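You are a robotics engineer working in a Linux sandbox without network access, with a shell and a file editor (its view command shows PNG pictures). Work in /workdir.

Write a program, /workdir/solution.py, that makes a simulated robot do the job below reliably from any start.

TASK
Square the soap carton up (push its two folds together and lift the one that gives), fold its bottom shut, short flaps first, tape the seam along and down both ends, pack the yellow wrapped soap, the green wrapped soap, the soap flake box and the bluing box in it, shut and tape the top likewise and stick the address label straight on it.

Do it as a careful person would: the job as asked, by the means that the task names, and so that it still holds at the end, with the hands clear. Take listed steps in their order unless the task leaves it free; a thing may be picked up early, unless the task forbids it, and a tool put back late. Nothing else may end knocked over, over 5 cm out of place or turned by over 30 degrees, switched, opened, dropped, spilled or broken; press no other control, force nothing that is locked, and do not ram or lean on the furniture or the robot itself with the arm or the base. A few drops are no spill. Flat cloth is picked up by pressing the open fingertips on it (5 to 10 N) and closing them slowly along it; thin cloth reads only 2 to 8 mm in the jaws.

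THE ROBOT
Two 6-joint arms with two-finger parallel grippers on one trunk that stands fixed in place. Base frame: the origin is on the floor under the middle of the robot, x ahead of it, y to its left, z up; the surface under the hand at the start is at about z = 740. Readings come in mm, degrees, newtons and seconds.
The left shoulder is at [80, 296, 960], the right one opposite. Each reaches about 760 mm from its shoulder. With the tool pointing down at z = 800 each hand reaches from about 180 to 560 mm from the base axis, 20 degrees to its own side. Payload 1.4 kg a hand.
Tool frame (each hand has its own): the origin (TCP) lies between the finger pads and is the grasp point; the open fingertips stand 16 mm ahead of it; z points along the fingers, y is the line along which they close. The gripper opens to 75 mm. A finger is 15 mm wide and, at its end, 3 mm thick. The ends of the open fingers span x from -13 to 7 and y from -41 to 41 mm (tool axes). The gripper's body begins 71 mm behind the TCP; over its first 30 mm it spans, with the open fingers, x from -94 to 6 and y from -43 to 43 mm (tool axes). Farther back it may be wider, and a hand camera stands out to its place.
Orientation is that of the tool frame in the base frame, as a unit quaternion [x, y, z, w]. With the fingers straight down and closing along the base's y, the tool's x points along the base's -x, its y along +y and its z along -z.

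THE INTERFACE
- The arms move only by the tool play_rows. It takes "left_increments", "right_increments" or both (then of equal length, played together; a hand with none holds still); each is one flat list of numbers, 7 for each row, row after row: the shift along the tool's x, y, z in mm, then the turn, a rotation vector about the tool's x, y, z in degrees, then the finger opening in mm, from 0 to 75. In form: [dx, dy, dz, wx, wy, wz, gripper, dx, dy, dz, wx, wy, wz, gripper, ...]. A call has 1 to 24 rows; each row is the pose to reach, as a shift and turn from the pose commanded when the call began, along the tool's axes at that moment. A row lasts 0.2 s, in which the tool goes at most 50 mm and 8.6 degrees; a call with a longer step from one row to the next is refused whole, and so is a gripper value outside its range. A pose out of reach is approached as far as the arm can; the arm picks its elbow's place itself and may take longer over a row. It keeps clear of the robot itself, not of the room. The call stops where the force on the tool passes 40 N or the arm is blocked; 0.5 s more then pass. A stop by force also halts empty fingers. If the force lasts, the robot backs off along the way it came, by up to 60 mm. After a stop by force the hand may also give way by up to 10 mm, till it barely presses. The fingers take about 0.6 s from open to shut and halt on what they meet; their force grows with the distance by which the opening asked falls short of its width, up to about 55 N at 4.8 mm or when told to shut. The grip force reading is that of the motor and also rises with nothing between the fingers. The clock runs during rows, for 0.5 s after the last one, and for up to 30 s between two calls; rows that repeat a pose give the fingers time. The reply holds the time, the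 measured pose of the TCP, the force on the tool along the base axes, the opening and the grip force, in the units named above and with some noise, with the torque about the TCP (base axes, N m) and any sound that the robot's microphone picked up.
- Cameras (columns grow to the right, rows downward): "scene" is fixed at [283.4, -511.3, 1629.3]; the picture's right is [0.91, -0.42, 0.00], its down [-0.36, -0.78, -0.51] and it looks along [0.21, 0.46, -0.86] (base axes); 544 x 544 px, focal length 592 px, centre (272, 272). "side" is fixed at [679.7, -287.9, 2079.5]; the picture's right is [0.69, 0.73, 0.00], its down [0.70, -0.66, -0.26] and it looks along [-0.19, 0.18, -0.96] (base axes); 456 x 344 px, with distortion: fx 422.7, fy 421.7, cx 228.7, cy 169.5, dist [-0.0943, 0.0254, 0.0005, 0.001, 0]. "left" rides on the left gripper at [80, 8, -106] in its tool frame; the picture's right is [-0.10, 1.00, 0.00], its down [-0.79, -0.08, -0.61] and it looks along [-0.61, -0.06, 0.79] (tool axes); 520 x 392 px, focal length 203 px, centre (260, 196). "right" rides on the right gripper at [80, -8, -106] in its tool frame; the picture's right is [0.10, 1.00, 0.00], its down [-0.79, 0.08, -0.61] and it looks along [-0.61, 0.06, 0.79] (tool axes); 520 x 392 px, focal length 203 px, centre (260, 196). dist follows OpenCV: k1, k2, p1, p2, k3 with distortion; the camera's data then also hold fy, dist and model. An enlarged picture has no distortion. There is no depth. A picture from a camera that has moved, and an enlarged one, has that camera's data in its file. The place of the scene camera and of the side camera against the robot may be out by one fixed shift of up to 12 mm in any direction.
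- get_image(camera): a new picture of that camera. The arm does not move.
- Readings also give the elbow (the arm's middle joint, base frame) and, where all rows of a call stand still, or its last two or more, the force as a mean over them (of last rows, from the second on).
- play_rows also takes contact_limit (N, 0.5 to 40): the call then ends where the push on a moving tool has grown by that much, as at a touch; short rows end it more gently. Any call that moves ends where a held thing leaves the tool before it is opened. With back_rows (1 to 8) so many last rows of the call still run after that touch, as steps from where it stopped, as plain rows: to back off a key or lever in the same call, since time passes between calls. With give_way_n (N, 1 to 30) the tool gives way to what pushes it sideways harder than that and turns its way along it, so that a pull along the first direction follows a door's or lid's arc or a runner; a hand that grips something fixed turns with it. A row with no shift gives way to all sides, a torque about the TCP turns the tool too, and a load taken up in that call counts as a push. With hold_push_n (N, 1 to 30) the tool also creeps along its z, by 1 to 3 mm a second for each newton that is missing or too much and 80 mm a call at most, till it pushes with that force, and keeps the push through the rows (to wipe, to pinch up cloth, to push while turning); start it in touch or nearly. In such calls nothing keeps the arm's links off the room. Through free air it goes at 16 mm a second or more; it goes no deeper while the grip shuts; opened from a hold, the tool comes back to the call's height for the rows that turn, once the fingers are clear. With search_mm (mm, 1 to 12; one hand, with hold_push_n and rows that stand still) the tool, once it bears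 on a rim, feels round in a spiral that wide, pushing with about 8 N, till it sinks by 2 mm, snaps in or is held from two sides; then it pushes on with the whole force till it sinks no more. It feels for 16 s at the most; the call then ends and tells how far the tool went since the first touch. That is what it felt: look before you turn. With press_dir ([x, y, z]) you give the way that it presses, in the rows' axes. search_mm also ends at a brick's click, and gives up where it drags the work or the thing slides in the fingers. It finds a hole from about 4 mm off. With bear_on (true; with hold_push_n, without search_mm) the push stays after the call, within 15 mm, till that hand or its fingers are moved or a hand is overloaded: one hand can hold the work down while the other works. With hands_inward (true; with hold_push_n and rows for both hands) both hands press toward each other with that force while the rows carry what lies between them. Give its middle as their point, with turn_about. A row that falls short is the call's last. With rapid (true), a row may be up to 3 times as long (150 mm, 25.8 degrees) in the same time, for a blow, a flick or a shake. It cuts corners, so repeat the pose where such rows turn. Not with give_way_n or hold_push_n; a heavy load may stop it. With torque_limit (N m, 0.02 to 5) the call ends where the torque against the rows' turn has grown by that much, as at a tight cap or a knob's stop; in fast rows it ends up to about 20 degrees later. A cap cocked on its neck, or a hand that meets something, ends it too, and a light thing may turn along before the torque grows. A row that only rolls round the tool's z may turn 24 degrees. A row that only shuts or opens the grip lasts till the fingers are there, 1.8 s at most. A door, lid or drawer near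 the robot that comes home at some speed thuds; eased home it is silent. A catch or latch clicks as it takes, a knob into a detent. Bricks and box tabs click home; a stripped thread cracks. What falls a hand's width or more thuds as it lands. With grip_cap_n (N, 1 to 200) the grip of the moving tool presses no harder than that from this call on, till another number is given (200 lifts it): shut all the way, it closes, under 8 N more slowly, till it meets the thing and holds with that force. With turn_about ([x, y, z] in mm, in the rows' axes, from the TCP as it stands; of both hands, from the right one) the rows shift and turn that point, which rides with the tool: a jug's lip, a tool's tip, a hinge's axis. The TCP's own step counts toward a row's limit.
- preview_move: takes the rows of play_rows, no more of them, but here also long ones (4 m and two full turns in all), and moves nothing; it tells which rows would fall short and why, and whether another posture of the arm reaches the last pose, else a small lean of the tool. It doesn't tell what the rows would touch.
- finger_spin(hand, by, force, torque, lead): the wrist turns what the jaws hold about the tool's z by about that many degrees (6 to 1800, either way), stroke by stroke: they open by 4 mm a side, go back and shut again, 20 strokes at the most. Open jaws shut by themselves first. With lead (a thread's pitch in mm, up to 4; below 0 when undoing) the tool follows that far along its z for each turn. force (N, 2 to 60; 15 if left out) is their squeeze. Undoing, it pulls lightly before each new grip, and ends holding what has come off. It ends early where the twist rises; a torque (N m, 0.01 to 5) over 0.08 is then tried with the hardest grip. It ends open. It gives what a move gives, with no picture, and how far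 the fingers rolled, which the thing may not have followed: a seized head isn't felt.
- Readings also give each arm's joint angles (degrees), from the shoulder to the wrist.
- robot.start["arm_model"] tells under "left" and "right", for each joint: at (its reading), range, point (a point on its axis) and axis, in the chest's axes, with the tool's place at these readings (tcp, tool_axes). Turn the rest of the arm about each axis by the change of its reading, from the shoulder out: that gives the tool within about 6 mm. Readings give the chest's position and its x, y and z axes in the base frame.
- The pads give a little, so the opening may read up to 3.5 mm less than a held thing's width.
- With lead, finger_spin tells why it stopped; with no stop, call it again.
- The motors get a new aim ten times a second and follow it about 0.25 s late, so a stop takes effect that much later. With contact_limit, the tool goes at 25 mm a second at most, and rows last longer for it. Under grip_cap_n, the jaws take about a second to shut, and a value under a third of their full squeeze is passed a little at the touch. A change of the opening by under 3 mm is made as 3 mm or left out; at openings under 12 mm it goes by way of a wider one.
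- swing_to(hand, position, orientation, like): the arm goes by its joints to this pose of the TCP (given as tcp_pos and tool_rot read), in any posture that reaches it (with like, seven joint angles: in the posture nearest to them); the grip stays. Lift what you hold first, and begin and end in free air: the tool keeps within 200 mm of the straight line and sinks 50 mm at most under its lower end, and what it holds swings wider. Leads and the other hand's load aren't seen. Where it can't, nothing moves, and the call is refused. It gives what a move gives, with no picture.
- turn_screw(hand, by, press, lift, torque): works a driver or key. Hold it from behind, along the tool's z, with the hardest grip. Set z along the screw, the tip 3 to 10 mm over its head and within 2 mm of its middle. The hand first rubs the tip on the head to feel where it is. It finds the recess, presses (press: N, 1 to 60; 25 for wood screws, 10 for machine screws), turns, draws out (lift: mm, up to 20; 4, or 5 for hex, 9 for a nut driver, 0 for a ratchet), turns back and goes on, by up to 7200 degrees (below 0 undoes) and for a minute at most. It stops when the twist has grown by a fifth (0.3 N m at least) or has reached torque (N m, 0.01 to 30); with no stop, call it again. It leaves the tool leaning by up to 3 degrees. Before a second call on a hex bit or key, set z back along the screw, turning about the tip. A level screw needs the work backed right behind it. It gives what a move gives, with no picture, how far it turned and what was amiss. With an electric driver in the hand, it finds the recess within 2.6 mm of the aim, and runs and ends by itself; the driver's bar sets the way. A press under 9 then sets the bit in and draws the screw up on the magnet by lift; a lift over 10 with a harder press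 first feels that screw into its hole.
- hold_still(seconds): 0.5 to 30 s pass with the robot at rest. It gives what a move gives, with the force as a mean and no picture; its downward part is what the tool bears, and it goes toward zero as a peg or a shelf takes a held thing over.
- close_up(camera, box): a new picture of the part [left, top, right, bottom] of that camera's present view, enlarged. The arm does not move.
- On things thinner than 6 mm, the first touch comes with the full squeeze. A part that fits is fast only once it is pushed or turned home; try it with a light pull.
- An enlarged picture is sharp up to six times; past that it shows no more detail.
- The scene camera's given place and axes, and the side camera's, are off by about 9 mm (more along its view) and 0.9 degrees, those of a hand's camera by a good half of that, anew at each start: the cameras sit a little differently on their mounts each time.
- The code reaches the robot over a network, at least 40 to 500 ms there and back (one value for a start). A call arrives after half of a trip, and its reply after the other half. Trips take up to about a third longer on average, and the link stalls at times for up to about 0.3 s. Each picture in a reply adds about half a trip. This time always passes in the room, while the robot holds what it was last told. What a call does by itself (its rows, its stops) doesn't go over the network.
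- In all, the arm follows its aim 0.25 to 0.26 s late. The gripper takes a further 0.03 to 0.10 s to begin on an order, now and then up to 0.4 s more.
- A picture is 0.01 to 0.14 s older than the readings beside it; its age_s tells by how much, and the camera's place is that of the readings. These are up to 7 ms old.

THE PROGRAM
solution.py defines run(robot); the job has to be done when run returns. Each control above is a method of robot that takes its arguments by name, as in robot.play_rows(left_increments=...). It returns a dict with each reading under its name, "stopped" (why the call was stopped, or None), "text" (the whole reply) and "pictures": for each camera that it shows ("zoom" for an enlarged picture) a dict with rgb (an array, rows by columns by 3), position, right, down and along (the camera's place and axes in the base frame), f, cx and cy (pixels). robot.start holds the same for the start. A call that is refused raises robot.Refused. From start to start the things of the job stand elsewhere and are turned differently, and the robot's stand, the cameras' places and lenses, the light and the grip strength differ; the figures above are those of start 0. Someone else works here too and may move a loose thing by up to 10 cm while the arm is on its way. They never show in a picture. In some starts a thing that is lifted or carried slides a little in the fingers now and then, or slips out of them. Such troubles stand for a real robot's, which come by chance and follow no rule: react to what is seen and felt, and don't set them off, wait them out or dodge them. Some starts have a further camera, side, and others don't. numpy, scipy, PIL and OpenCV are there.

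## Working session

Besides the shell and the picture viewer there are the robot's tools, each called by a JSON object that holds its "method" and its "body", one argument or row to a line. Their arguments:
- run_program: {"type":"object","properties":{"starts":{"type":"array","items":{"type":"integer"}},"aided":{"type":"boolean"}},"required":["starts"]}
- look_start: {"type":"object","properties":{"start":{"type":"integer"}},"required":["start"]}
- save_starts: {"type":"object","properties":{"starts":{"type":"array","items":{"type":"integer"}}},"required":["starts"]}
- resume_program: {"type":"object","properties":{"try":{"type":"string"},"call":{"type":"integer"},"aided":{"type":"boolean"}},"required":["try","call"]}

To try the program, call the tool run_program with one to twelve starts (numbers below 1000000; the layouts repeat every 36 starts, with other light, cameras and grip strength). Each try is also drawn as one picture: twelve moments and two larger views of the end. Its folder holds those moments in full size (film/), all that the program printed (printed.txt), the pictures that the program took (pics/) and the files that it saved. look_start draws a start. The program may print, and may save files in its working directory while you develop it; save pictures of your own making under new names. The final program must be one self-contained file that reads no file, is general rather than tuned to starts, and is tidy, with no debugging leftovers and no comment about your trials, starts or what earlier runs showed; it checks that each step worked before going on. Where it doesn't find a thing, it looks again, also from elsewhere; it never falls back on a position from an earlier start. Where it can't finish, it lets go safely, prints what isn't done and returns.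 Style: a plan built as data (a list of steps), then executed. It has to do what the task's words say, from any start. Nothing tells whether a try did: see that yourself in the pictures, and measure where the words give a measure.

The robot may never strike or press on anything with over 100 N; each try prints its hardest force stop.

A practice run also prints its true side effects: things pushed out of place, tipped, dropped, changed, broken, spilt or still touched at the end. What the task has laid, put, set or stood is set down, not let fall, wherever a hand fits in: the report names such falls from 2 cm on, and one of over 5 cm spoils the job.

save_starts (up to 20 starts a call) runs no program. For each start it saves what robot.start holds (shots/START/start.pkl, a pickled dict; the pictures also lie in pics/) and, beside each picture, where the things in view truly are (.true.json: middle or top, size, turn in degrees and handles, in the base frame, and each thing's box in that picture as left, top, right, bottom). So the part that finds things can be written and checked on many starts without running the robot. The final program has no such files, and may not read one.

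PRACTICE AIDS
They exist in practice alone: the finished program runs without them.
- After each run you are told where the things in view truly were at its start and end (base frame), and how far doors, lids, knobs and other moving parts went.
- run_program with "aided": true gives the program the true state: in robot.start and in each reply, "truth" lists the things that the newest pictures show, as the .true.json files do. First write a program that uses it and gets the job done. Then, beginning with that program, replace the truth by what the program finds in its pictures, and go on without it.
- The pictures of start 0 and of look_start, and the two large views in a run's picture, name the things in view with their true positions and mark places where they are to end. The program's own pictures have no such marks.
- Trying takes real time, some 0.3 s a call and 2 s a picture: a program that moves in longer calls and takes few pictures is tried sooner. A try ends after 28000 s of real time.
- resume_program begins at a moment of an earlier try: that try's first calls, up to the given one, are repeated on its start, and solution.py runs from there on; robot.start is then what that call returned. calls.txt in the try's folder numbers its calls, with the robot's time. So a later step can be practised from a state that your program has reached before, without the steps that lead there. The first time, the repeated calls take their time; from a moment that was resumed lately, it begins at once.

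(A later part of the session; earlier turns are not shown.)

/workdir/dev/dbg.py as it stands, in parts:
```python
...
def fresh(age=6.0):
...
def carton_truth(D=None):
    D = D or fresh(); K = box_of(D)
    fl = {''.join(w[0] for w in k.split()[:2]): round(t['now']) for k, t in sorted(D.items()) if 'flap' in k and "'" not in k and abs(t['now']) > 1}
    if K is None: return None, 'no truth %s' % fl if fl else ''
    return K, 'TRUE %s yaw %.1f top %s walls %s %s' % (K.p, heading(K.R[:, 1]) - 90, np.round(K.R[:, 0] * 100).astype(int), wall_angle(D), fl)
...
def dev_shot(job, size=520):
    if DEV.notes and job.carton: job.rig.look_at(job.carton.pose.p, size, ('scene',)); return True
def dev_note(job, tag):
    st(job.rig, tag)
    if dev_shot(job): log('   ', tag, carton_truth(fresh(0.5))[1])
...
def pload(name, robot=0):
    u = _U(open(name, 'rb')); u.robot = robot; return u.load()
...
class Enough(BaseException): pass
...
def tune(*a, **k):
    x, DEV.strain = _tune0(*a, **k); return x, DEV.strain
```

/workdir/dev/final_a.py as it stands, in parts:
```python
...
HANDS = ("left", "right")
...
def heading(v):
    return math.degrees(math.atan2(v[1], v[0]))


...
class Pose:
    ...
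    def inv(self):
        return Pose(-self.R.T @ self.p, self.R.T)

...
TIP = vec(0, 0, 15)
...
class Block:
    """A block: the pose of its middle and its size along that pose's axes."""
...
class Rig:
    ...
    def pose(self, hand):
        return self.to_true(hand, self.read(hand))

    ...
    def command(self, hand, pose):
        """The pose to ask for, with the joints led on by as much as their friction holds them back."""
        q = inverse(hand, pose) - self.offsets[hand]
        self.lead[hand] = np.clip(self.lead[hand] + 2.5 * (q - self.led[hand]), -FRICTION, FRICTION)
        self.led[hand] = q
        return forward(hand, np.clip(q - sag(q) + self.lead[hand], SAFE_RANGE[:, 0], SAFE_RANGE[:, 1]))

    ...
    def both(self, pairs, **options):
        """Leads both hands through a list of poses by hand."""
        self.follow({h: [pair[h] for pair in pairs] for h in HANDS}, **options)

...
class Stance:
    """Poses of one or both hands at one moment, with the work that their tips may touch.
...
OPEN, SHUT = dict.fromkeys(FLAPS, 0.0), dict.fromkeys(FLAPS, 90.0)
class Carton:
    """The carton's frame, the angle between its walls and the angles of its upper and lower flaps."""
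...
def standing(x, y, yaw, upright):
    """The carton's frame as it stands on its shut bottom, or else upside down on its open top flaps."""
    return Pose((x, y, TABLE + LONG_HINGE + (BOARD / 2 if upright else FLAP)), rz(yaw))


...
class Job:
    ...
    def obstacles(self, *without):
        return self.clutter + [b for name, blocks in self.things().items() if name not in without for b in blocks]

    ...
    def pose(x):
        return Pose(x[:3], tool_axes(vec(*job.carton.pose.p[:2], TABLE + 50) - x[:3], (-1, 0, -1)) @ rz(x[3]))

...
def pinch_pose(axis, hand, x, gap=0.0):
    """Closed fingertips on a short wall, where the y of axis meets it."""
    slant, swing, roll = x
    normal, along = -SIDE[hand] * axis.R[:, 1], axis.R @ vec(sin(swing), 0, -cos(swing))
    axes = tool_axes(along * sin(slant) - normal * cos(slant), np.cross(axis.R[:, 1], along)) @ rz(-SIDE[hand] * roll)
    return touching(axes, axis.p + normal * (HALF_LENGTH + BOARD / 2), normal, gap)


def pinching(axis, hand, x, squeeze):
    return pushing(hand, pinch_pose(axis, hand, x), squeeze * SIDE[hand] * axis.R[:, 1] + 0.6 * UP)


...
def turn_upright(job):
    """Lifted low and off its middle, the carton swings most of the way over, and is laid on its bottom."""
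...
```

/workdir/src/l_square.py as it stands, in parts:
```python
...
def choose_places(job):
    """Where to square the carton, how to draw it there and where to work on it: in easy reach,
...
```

```bash
cd /workdir; python3 dev/cv.py 081 1030 -l 575 680; cat dev/dbg.py; cat dev/r4.py; grep -n "def pload" -B12 -A14 dev/lib.py | head -80
```

```text
235:575 236:576 237:583 238:584 239:584Z 240:585Z 241:586Z 242:597 243:598Z 244:599Z 245:599Z 246:610 247:611 248:613 249:613Z 250:614Z 251:615Z 252:617I 253:617I 254:618I 255:650 256:650Z 257:651Z 258:652Z 259:653I 260:654I 261:655I

# ---- dev helpers
import pickle, time, os, glob, traceback
np.set_printoptions(linewidth=200, suppress=True, precision=1)
LOG = open('log.txt', 'w')
T0 = time.time()
class DEV: now = 0; mine = Pose(); truth = {}; last = 99; stop_on_trouble = 2; troubles = 0; n = 0; notes = True; calls = 0
def log(*a): print(*a, file=LOG, flush=True)
def st(rig, tag=''):
    for h in HANDS:
        P = rig.pose(h); Aim = rig.aim[h]
        log(' ', tag, h[0], 't=%.0f' % rig.reply['time_s'], 'p', P.p, 'err', P.p - Aim.p, turn_of(P.R @ Aim.R.T), 'F', np.array(rig.reply[h + '_ft_force']), 'op', rig.opening(h), 'room %.0f' % rig.room(h, Aim))
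def dev_lag(rig, h):
    lag = rig.told[h].gap(rig.read(h))[0]
    if lag > 53: log('   LAG', h[0], '%.0f' % lag, 'F %.1f' % np.linalg.norm(rig.reply[h + '_ft_force']), [f.name for f in traceback.extract_stack() if f.name not in ('follow', 'go', 'both', 'dev_lag')][-1])
def dump(name, x): pickle.dump(x, open(name, 'wb'))
def plain(v): return dict(rgb=v.rgb, camera=v.camera, f=v.f, centre=v.centre, told=(v.told.p, v.told.R), pose=(v.pose.p, v.pose.R), free=v.free, cast=v.cast, joints=getattr(v, 'joints', None))
def unplain(d):
    v = View.__new__(View); v.cast = np.zeros(3); v.__dict__.update(d); v.told = Pose(*d['told']); v.pose = Pose(*d['pose']); return v
class Spy:
    def __init__(self, robot):
        self._robot = robot; self.start = robot.start; self.Refused = robot.Refused; self.note(robot.start)
    def note(self, r):
        DEV.now = r.get('time_s', DEV.now)
        if not r.get('pictures'): return
        T = r.get('truth') or []
        if isinstance(T, dict): T = T.get('things', T)
        for t in T:
            name = t['name'].replace('soap carton ', '')
            key = (name, tuple(np.round(np.array(t['centre']) / 25))) if name == 'wrapped soap' else (name,)
            DEV.truth[key] = dict(t, name=name, t=DEV.now)
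    def __getattr__(self, name):
        def call(**k):
            r = getattr(self._robot, name)(**k); self.note(r); DEV.calls += 1
            return r
        return call
def fresh(age=6.0):
    D = {}
    for t in sorted(DEV.truth.values(), key=lambda t: -t['t']):
        if t['t'] > DEV.now - age:
            t = dict(t); name = t['name']
            if 'centre' in t: t['centre'] = DEV.mine(t['centre'])
            if 'axis' in t: t['axis'] = DEV.mine.R @ t['axis']
            if 'yaw' in t: t['yaw'] = t['yaw'] + heading(DEV.mine.R[:, 0])
            while name in D: name += "'"
            D[name] = t
    return D
def wall_angle(D):
    a = [t['now'] if 'back' not in k else 180 - t['now'] for k, t in D.items() if k.endswith('wall')]
    return a[0] if a else None
def box_of(D):
    us = [-np.array(t['axis']) for k, t in D.items() if k.endswith('wall')]
    sg = {'front bottom flap': 1, 'front top flap': -1, 'back bottom flap': -1, 'back top flap': 1}
    vs = [s * np.array(D[k]['axis']) for k, s in sg.items() if k in D]
    if not us or not vs: return None
    u = unit(np.mean(us, 0)); v = unit(np.mean(vs, 0)); v = unit(v - u * (u @ v)); R = np.column_stack([u, v, np.cross(u, v)])
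    a = wall_angle(D); d = R @ vec(0, -cos(a), sin(a)); n = R @ vec(0, sin(a), cos(a)); w = R[:, 2]
    offs = {'soap carton': -85 * d - 1.75 * w, 'back wall': 85 * d + 1.75 * w, 'left wall': 120 * v + 1.75 * n, 'right wall': -120 * v - 1.75 * n}
    return Pose(np.mean([np.array(D[k]['centre']) - o for k, o in offs.items() if k in D], 0), R)
def carton_truth(D=None):
    D = D or fresh(); K = box_of(D)
    fl = {''.join(w[0] for w in k.split()[:2]): round(t['now']) for k, t in sorted(D.items()) if 'flap' in k and "'" not in k and abs(t['now']) > 1}
    if K is None: return None, 'no truth %s' % fl if fl else ''
    return K, 'TRUE %s yaw %.1f top %s walls %s %s' % (K.p, heading(K.R[:, 1]) - 90, np.round(K.R[:, 0] * 100).astype(int), wall_angle(D), fl)
def overlay(v, model, pose, size, out=300):
    m = np.array(model.marks); m = m[~hidden(pose.inv()(v.pose.p), m[:, :3], model.blocks)]
    c = v.project(pose(m[:, :3].mean(0))) if len(m) else v.centre; r = size / 2 * v.f / np.linalg.norm(pose.p - v.pose.p); k = out / 2 / r
    im = cv2.warpAffine(v.rgb, np.array([[k, 0, out / 2 - k * c[0]], [0, k, out / 2 - k * c[1]]]), (out, out), flags=cv2.INTER_CUBIC)
    for u, x in zip((v.project(pose(m[:, :3])) - c) * k + out / 2, m):
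        if abs(u).max() < 2000: cv2.circle(im, tuple(int(round(a)) for a in u), 1, (0, 255, 255) if x[6] < 0 else (255, 255, 255) if x[7] > 0 else (0, 0, 0), -1)
    return im
def keep(job, kind, views, model, pose, size, **more):
    DEV.n += 1; name = 'v%04d_%s' % (job.rig.reply['time_s'], kind)
    if views:
        cv2.imwrite(name + '.png', np.hstack([overlay(v, model, pose, size) for v in views[:3]])[..., ::-1])
        pdump(name + '.pkl', dict(views=[plain(v) for v in views], pose=pose, truth=fresh(), obstacles=job.obstacles('carton')[len(job.clutter):], **more))
    return name
def nearest(D, names, p):
    c = [t for t in D.values() if t['name'] in names]
    return min(c, key=lambda t: np.linalg.norm(t['centre'] - p)) if c else None
GOOD_NAMES = ('wrapped soap', 'soap flake box', 'bluing box')
def dev_survey(job, views):
    D = fresh(999); pairs = []
    for p, names in [(g.pose.p, GOOD_NAMES) for g in job.goods.values()] + [(job.feeder.p, ('address label',)), (job.gun((-141.5, 50.5, 0)), ('red tape gun',)), (job.carton.front().p, ('soap carton',))]:
        t = nearest(D, names, p)
        if t and np.linalg.norm((t['centre'] - p)[:2]) < 25: pairs.append((t['centre'][:2], p[:2]))
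    log('  table', job.table.near, job.table.left, 'carton', job.carton.front().p, '%.1f' % heading(job.carton.front().R[:, 0]), 'gun', job.gun.p, '%.0f' % heading(job.gun.R[:, 0]), 'label', job.feeder.p, {k[:5]: g.pose.p[:2].round().tolist() for k, g in job.goods.items()})
    if len(pairs) > 2:
        a, b = map(np.array, zip(*pairs)); ca, cb = a.mean(0), b.mean(0); A, B = a - ca, b - cb
        ang = math.degrees(math.atan2((A[:, 0] * B[:, 1] - A[:, 1] * B[:, 0]).sum(), (A * B).sum()))
        DEV.mine = Pose(np.r_[cb, 0] - rz(ang) @ np.r_[ca, 0], rz(ang))
        log('  frame', DEV.mine.p, '%.2f' % ang, 'resid', np.linalg.norm(DEV.mine(np.c_[a, 0 * a[:, 0]])[:, :2] - b, axis=1))
def dev_carton(job, views, seen, match, flaps):
    name = keep(job, 'carton', views, seen.model(), seen.pose, 480, before=job.carton, seen=seen, flaps=flaps)
    K, text = carton_truth(); yaw = heading(seen.pose.R[:, 1]) - 90
    err = 'err %s %.1f' % (seen.pose.p - K.p, wrap(yaw - heading(K.R[:, 1]) + 90)) if K else ''
    log('  %s m=%.2f' % (name, match), ''.join(v.camera[0] for v in views), seen.pose.p, '%.1f' % yaw, 'moved %.0f %.1f' % job.carton.pose.gap(seen.pose), 'wall %.0f' % seen.wall if seen.lies() else '', {f: int(seen.upper[f]) for f in flaps} or '', err, text)
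def dev_thing(job, views, model, guess, pose, match):
    size = 2.2 * np.linalg.norm(model.marks[:, :3], axis=1).max() + 40
    name = keep(job, 'thing', views, model, pose, size, guess=guess, marks=model.marks, blocks=model.blocks, spacing=model.spacing, carton=job.carton); D = fresh(); err = ''
    if size > 350: P, names, yaw0 = pose @ Pose(-ROLL) @ Pose((-141.5, 50.5, 0)), ('red tape gun',), 0
    elif size > 220: P, names, yaw0 = pose, ('address label',), 90
    else: P, names, yaw0 = pose, GOOD_NAMES, 0
    t = nearest(D, names, P.p)
    if t: err = '%s err %s %.1f tilt %s' % (t['name'], P.p - t['centre'], wrap(heading(P.R[:, 0]) - t['yaw'] - yaw0, 180), t.get('tilt'))
    log('  %s m=%.2f' % (name, match), ''.join(v.camera[0] for v in views), pose.p, 'moved %.0f %.1f' % guess.gap(pose), err)
def dev_shot(job, size=520):
    if DEV.notes and job.carton: job.rig.look_at(job.carton.pose.p, size, ('scene',)); return True
def dev_note(job, tag):
    st(job.rig, tag)
    if dev_shot(job): log('   ', tag, carton_truth(fresh(0.5))[1])
def dev_gun(job, tag):
    rig = job.rig; box = job.carton.pose; G = box.inv() @ rig.pose('right') @ job.holding['right'][1].inv()
    text = ''
    if tag in ('ready', 'mid', 'bottom', 'c0', 'c1', 'c2', 'cut') and dev_shot(job, 600):
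        t = fresh(0.5).get('red tape gun'); text = carton_truth(fresh(0.5))[1]
        if t: text = 'gun err %s ' % (G((-141.5, 50.5, 0)) - box.inv()(t['centre'])) + text
    log('  gun', tag, 't=%.0f' % rig.reply['time_s'], G.p - (0, 0, 52.25), 'op', rig.opening('right'), ''.join(w[0] for w in rig.heard), text.split(' top ')[0])
class _P(pickle.Pickler):
    def persistent_id(self, o):
        if isinstance(o, type) and globals().get(o.__name__) is o and o.__name__ not in ('Rotation',): return ('c', o.__name__)
        if o is self.robot: return ('r',)
class _U(pickle.Unpickler):
    def persistent_load(self, pid): return globals()[pid[1]] if pid[0] == 'c' else self.robot
def pdump(name, x, robot=_P):
    with open(name, 'wb') as f:
        p = _P(f, 4); p.robot = robot; p.dump(x)
def pload(name, robot=0):
    u = _U(open(name, 'rb')); u.robot = robot; return u.load()
def dev_done(job, number, what):
    rig = job.rig; rig.wait(0.5); r = rig.reply
    pdump('/workdir/dev/ck/%.2f_%d_%d.pkl' % (r['time_s'], r['left_tcp_pos'][0], r['right_tcp_pos'][0]), (what, job, DEV.mine, DEV.calls), rig.robot)
    log('DONE', number, what, 'call', DEV.calls, 't=%.1f real %.0f cpu %.0f' % (r['time_s'], time.time() - T0, time.process_time()))
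def dev_start(job):
    robot = Spy(job.rig.robot); job.rig.robot = robot; r = robot.start; DEV.now = r['time_s']
    if r['time_s'] < 1: return job, 0
    def far(f):
        t, a, b = map(float, os.path.basename(f)[:-4].split('_'))
        return 5 * abs(t - r['time_s']) + abs(a - r['left_tcp_pos'][0]) + abs(b - r['right_tcp_pos'][0]) - os.path.getmtime(f) * 1e-9
    f = min(glob.glob('/workdir/dev/ck/*.pkl'), key=far); what, old, DEV.mine, DEV.calls = pload(f, robot); log('RESTORED', what, f)
    job.__dict__.update(old.__dict__); job.rig.reply = r; Stance.offsets = job.rig.offsets
    return job, [p[0] for p in PLAN].index(what) + 1
def dev_step(job, number, first, what):
    if first <= number <= DEV.last: log('---', number, what); return True
class Enough(BaseException): pass
def dev_trouble(job, what, trouble):
    log('TROUBLE', what, trouble, [(f.name, f.lineno) for f in traceback.extract_tb(trouble.__traceback__)][1:]); st(job.rig)
    try: dev_shot(job, 800)
    except Exception: pass
    DEV.troubles += 1
    if DEV.troubles >= DEV.stop_on_trouble: raise Enough()
_Rig_init = Rig.__init__
def _init(self, robot):
    if 'scene' not in robot.start.get('pictures', {}): robot = type('R', (), dict(start=dict(robot.start, pictures={'scene': dict(rgb=np.zeros((8, 8, 3), np.uint8), f=1, cx=1, cy=1, position=(0, 0, 0), right=(1, 0, 0), down=(0, 1, 0), along=(0, 0, 1))}), real=robot))
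    _Rig_init(self, robot); self.robot = getattr(robot, 'real', robot) if isinstance(robot, type) else robot
Rig.__init__ = _init
_run = run
def run(robot):
    try: _run(robot)
    except Enough: print('dev: stopped')
    except Exception: log(traceback.format_exc()); raise
DEV.strain = 0.0
_tune0 = tune
def tune(*a, **k):
    x, DEV.strain = _tune0(*a, **k); return x, DEV.strain
exec(open('/workdir/dev/replay.py').read())
import sys
for s in sys.argv[1:]:
    R = Replay('081_start' + s); job = R.job; G = R.groups(); singles = [g for g in G if len(g) == 1 and R.camera(g[0]) == 'right']; out = []
    job.holding['right'] = ('gun', FOR_TAPING)
    for g in singles:
        R.views(*g, opening=(55, 22)); out.append('%d %s' % (g[0], np.round(roll_in_hand(job), 1)))
    print(s, ' '.join(out))
```

```bash
cd /workdir; cat > dev/opt_flip.py <<'EOF'
def carry(job, stages_of, result):
    rig, squeeze = job.rig, 6.4
    stages, leans = stages_of(job.carton.pose), {}
    axes = [axis for stage in stages for axis in stage]
    keys = [(axes[0], 25), (axes[-1], 25), (axes[0], 0)] + [(stage[-1], 0) for stage in stages]
    for hand in HANDS:
        def stances(x):
            at_walls = [Stance({hand: pinch_pose(axis, hand, x, gap)}, [Block(axis, (330, 247, 330))]) for axis, gap in keys]
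            return at_walls + [Stance({hand: pinching(axis, hand, x, 0.8 * squeeze)}, commanded=True) for axis, _ in keys[2:]]
        leans[hand] = tune(stances, (52, 40, -18), (8, 25, 4), job.obstacles("carton"))[0]
    for axis in (stages[1][0], stages[1][-1]):
        for h in HANDS:
            rig.aim[h] = pinching(axis, h, leans[h], squeeze); rig.told[h] = rig.command(h, rig.aim[h])
    def tips(tag):
        log(tag, *[job.work.inv()(rig.pose(h)(TIP)) for h in HANDS]); dev_note(job, tag)
        K = carton_truth(fresh(0.5))[0]
        if K: log('    in work', job.work.inv()(K.p), 'tips in box', *[K.inv()(rig.pose(h)(TIP)) for h in HANDS])
    tips('resumed')
    for axis in stages[2]:
        rig.both([{h: pinching(axis, h, leans[h], squeeze) for h in HANDS}], step=9, spin=3)
        tips('down')
    rig.both([{h: pinch_pose(stages[-1][-1], h, leans[h], 25) for h in HANDS}], step=12, rest=1)
    tips('apart')
    raise Enough()
def _run(robot):
    robot = Spy(robot); job = pload('/workdir/dev/rp_081_start1030.pkl', robot); rig = job.rig; rig.reply = robot.start; Stance.offsets = rig.offsets
    for h in HANDS: rig.grip[h] = 0.0
    dev_shot(job, 900); log(carton_truth(fresh(0.5))[1])
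    choose_places(job); job.goods = {}; job.gun = None; log('work', job.work.p, heading(job.work.R[:, 0]))
    job.carton = Carton(standing(*job.work.p[:2], heading(job.work.R[:, 0]), False), 90, SHUT, OPEN)
    turn_upright(job)
EOF
./mk dev/opt_flip.py; sed -n 1,60p src/l_square.py
```

```text
06:07:44

# ---------------------------------------------------------------- making room and squaring the carton

PAD, PAD_NORMAL = vec(0, 7.7, 3), vec(0, cos(20), sin(20))
RAMP, LOW_RAMP = -32, -43


def at_fold(hand, front, across, height, lean, force=(0, 0), spin=0.0):
    """A closed hand with its fingertip (left) or the finger's outside (right) in the carton's middle plane."""
    point, axes = (TIP if hand == "left" else PAD), front.R @ rx(lean) @ DOWN @ turn(spin * PAD_NORMAL)
    pose = Pose(front((0, across, height)) - axes @ point, axes)
    return pushing(hand, pose, front.R @ vec(0, *force), point) if any(force) else pose


def at_corner(front, wall, spin, push=0.0, draw=0.0):
    """The right hand under the fold that rises, pushing along the right wall and drawing it round."""
    force = push * vec(cos(wall), -sin(wall)) + draw * vec(sin(wall), cos(wall))
    return at_fold("right", front, -114 - 170 * cos(wall) - 3 * sin(wall), 7.5 + 170 * sin(wall),
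                   np.interp(wall, (35, 65, 90, 135), (0, -25, -28, -36)), force, np.interp(wall, (20, 70), (0, spin)))


def corner_spin(rig, front):
    """The spin of the right hand that leaves its joints most room on the fold's way, and that room."""
    rooms = {spin: min(rig.room("right", at_corner(front, wall, spin)) for wall in (35, 70, 90, 110, 137))
             for spin in range(-60, 61, 10)}
    spin = max(rooms, key=lambda s: min(rooms[s], 15) - abs(s) / 20)
    return spin, rooms[spin]


def flat_block(front):
    return span(front, (-137, 137), (-292, 122), (0, 15))


def squaring_zone(front):
    """The space that carton and hands sweep in squaring and the quarter turn."""
    return [span(front, (-137, 165), (-292, 125), (0, 180)), span(front @ Pose((0, 120, 0), rx(43)), (-137, 137), (0, 175), (-4, 60)),
            span(front, (-12, 45), (120, 215), (0, 100)), span(front, (-20, 100), (130, 235), (28, 100)),
            span(front, (-12, 55), (-332, -290), (0, 100))]


def working_zone(work):
    return [span(work, (-150, 130), (-135, 135), (0, 250))]


def needed_room(job):
    """The space to be kept free; its last block is for handing goods over."""
    return squaring_zone(job.square_at) + working_zone(job.work) + [span(Pose(hand_over_spot(job)), (-55, 55), (-55, 55), (0, 50))]


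def drag_routes(start, goal):
    back = Pose((goal.p[0], *start.p[1:]), start.R)
    return [[start, goal], [start, back, goal], [start, Pose(back.p, goal.R), goal], [start, Pose(goal.p, start.R), goal]]


def drag_zone(route):
    return [flat_block(a.towards(b, share)) for a, b in zip(route, route[1:]) for share in (0.25, 0.5, 0.75, 1)]


def choose_places(job):
    """Where to square the carton, how to draw it there and where to work on it: in easy reach,
```

{"method": "resume_program", "body": {
  "try": "081_start1030",
  "call": 233,
  "aided": true
}}

```text
start 1030: the program ran to its end; ended at 586 s after 14 calls; force stops 0; side effects: soap carton front top is still touched; soap carton left top is still touched; soap carton right top is still touched; picture: runs/082_start1030/film.png
truly, at the start (base frame, mm): soap carton middle [500.0, -115.0, 742.0], turned -90.0 degrees; wrapped soap middle [375.0, 59.0, 759.0], turned -33.0 degrees; soap carton inside top [455.0, -115.0, 828.0], turned -90.0 degrees; wrapped soap middle [369.0, 181.0, 759.0], turned -29.0 degrees; soap flake box middle [572.0, 91.0, 759.0], turned -81.0 degrees; bluing box middle [479.0, 178.0, 756.0], turned 92.0 degrees; address label middle [666.0, 145.0, 815.0], turned -91.0 degrees; soap carton left bottom flap middle [410.0, -80.0, 749.0], turned to 0.0 degrees (shut 90.0, open 0.0); soap carton front bottom flap middle [406.0, -115.0, 742.0], turned to 0.0 degrees (shut 90.0, open 0.0); soap carton left wall middle [500.0, -80.0, 749.0], turned to 2.0 degrees (shut 90.0, open 0.0); soap carton back bottom flap middle [406.0, -285.0, 752.0], turned to 0.0 degrees (shut 90.0, open 0.0); soap carton back wall middle [500.0, -285.0, 752.0], turned to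 178.0 degrees (shut 90.0, open 0.0); soap carton left top flap middle [590.0, -80.0, 749.0], turned to 0.0 degrees (shut 90.0, open 0.0); soap carton front top flap middle [594.0, -115.0, 742.0], turned to 0.0 degrees (shut 90.0, open 0.0); soap carton back top flap middle [594.0, -285.0, 752.0], turned to 0.0 degrees (shut 90.0, open 0.0)
truly, at the end (base frame, mm): soap carton middle [533.0, -117.0, 919.0], turned -48.0 degrees; wrapped soap middle [379.0, 268.0, 759.0], turned -21.0 degrees; soap carton inside top [571.0, -82.0, 836.0], turned -48.0 degrees; wrapped soap middle [369.0, 181.0, 759.0], turned -29.0 degrees; soap flake box middle [580.0, 235.0, 759.0], turned -79.0 degrees; bluing box middle [479.0, 178.0, 756.0], turned 92.0 degrees; address label middle [666.0, 145.0, 815.0], turned -91.0 degrees; soap carton right top flap middle [562.0, -271.0, 826.0], turned to -13.7 degrees (shut 90.0, open 0.0); soap carton left top flap middle [389.0, -79.0, 825.0], turned to -6.0 degrees (shut 90.0, open 0.0); soap carton front top flap middle [468.0, -175.0, 893.0], turned to 25.9 degrees (shut 90.0, open 0.0); soap carton left wall middle [459.0, -23.0, 833.0], turned to 88.2 degrees (shut 90.0, open 0.0); soap carton right wall middle [621.0, -205.0, 832.0], turned to 88.2 degrees (shut 90.0, open 0.0); soap carton left bottom flap middle [516.0, -29.0, 837.0], turned to 100.4 degrees (shut 90.0, open 0.0); soap carton right bottom flap middle [623.0, -146.0, 835.0], turned to 98.3 degrees (shut 90.0, open 0.0); soap carton back top flap middle [477.0, -173.0, 742.0], turned to 4.7 degrees (shut 90.0, open 0.0); soap carton front bottom flap middle [573.0, -81.0, 880.0], turned to 90.5 degrees (shut 90.0, open 0.0)
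truly, parts that move: soap carton left bottom flap turns from 90 (shut) to 0 (open) degrees: 0 at the start, 0 to 172 on the way, 100.4 at the end; soap carton front bottom flap turns from 90 (shut) to 0 (open) degrees: 0 at the start, -0.4 to 90.7 on the way, 90.5 at the end; soap carton left wall turns from 90 (shut) to 0 (open) degrees: 2 at the start, 2 to 135 on the way, 88.2 at the end; soap carton back bottom flap turns from 90 (shut) to 0 (open) degrees: 0 at the start, 0 to 90.4 on the way, 90.2 at the end; soap carton back wall turns from 90 (shut) to 0 (open) degrees: 178 at the start, 45 to 178 on the way, 91.8 at the end; soap carton left top flap turns from 90 (shut) to 0 (open) degrees: 0 at the start, -6 to 0 on the way, -6 at the end; soap carton front top flap turns from 90 (shut) to 0 (open) degrees: 0 at the start, 0 to 25.9 on the way, 25.9 at the end; soap carton back top flap turns from 90 (shut) to 0 (open) degrees: 0 at the start, -0.1 to 4.7 on the way, 4.7 at the end
dev: stopped
```

```bash
cd /workdir; cat runs/082_start1030/log.txt | cut -c1-230; ls runs/082_start1030/pics | tail -20
```

```text
TRUE [ 471.  -168.5  830. ] yaw 36.9 top [-80 -60  -3] walls 88.2 {'bb': 90, 'bt': 2, 'fb': 91, 'ft': 4, 'lb': 100}
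places [ 398. -102.  740.] 8.0 route 2 work [ 440. -175.  740.] cost 8.4 2.5
work [ 440. -175.  740.] 35.0
resumed [-57.9  96.2 199.3] [-55.1 -94.8 178.2]
  resumed l t=567 p [ 325.5 -124.9  947.1] err [-0.6  0.4  0.7] [ 0.3 -0.  -0.2] F [0.4 0.7 1.6] op 0.0 room 25
  resumed r t=567 p [ 447.  -297.1  925.6] err [-0.1 -0.5  5.1] [ 0.3  0.2 -0.3] F [ 5.2 -2.2  2.1] op 0.0 room 6
    resumed TRUE [ 471.  -168.5  830. ] yaw 36.9 top [-80 -60  -3] walls 88.2 {'bb': 90, 'bt': 2, 'fb': 91, 'ft': 4, 'lb': 100}
    in work [ 29.1 -12.5  90. ] tips in box [  80.1  111.4 -111.8] [ 84.2 -79.5 -90.7]
down [-53.7  94.8 177.3] [-49.3 -93.3 173. ]
  down l t=572 p [ 329.7 -123.6  925.1] err [-1.  -0.   0.3] [ 0.2  0.  -0.3] F [-0.8 -0.3  1.8] op 0.0 room 26
  down r t=572 p [ 450.7 -292.7  920.1] err [ 0.2  0.6 23.2] [ 1.5 -0.3 -1.1] F [ 0.9 -3.3  6.9] op 0.0 room 11
    down TRUE [ 473.1 -167.5  829.1] yaw 36.9 top [-80 -60  -1] walls 88.2 {'bb': 90, 'bt': 1, 'fb': 90, 'ft': 9, 'lb': 100}
    in work [ 31.4 -12.9  89.1] tips in box [ 80.7 110.3 -89. ] [ 82.5 -77.8 -84.7]
down [-20.6  91.2 176.1] [-13.7 -89.8 172.1]
  down l t=575 p [ 358.7 -107.3  923.6] err [-1.1 -3.3  2.2] [-0.7 -0.4 -0.1] F [ 1.  -3.3  0.1] op 0.0 room 31
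  down r t=575 p [ 478.  -269.6  918.9] err [-1.   2.3 27.6] [ 2.7  0.5 -1.3] F [-1.6 -2.3  5.7] op 0.0 room 14
    down TRUE [ 493.8 -144.2  828.2] yaw 39.7 top [-77 -64   0] walls 88.2 {'bt': 1, 'fb': 90, 'ft': 12, 'lb': 100}
    in work [61.7 -5.6 88.2] tips in box [ 74.  103.3 -87.8] [ 82.1 -77.7 -83.9]
down [  6.2  87.1 168. ] [ 15.3 -87.5 163.9]
  down l t=577 p [382.9 -95.1 915.1] err [ 0.  -5.7 10.2] [-1.9 -1.3 -0.2] F [-1.6 -0.4  2.9] op 0.0 room 35
  down r t=577 p [ 500.3 -251.2  910.3] err [-0.1  4.  37.6] [ 4.2 -0.2 -1.6] F [-1.4 -2.5  7.5] op 0.0 room 19
    down TRUE [ 513.9 -126.7  829.1] yaw 40.5 top [-76 -65   0] walls 88.2 {'bb': 90, 'bt': 1, 'fb': 90, 'ft': 20, 'lb': 100}
    in work [88.3 -2.8 89.1] tips in box [ 73.   97.4 -78.9] [ 80.8 -77.2 -74.8]
   LAG r 59 F 14.9 carry
down [ 25.6  76.  161.7] [ 37.5 -88.5 157.5]
  down l t=580 p [404.9 -92.6 908. ] err [  4.5 -13.6  28.7] [-5.  -3.1 -0.5] F [-0.5 -1.6  4.5] op 0.0 room 37
  down r t=580 p [ 518.9 -239.5  903.5] err [ 3.   3.3 58.7] [ 6.  -1.1 -2. ] F [-7.  -1.8 13. ] op 0.0 room 24
    down TRUE [ 536.3 -111.2  832.2] yaw 40.9 top [-75 -65  -8] walls 88.2 {'bb': 90, 'bt': 5, 'fb': 90, 'ft': 21, 'lb': 100}
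    in work [115.5  -3.   92.2] tips in box [ 75.5  87.8 -75.9] [ 80.9 -77.  -72. ]
down [ 18.   76.8 160.5] [ 26.8 -85.7 149.6]
  down l t=582 p [398.2 -96.5 906.9] err [ 8.7 -9.9 27.8] [-4.9 -3.1  0.3] F [1.1 0.2 5.2] op 0.0 room 35
  down r t=582 p [ 508.7 -243.4  895.6] err [ 3.3  7.4 50.7] [ 5.7 -1.5 -1.3] F [-2.7  2.3  7.9] op 0.0 room 24
    down TRUE [ 536.2 -111.2  832.2] yaw 40.9 top [-75 -65  -8] walls 88.2 {'bt': 5, 'fb': 90, 'ft': 24, 'lb': 100}
    in work [115.4  -3.   92.2] tips in box [ 82.9  89.3 -75.2] [ 91.8 -73.2 -64.9]
   LAG l 90 F 11.9 carry
   LAG r 70 F 12.4 carry
apart [ 19.8  98.8 161.2] [  30.6 -114.   146.7]
  apart l t=585 p [386.9 -77.5 907.4] err [ 26.6 -42.6  69.6] [-14.4  -8.5  -0.1] F [ 5.7 -9.7  3.9] op 0.0 room 36
  apart r t=585 p [ 527.9 -264.2  893.1] err [-14.1  34.2  55.3] [9.2 4.4 0.2] F [-6.5  5.6  8.9] op 0.0 room 21
    apart TRUE [ 540.  -114.   832.5] yaw 41.7 top [-74 -66  -8] walls 88.2 {'bt': 5, 'fb': 90, 'ft': 26, 'lb': 100, 'lt': -6, 'rt': -14}
    in work [116.9  -7.4  92.5] tips in box [ 78.2 116.9 -75.1] [ 93.6 -95.7 -61.9]
274_scene.json
274_scene.png
275_zoom.json
275_zoom.png
277_zoom.json
277_zoom.png
279_zoom.json
279_zoom.png
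281_zoom.json
281_zoom.png
283_zoom.json
283_zoom.png
285_zoom.json
285_zoom.png
287_zoom.json
287_zoom.png
```

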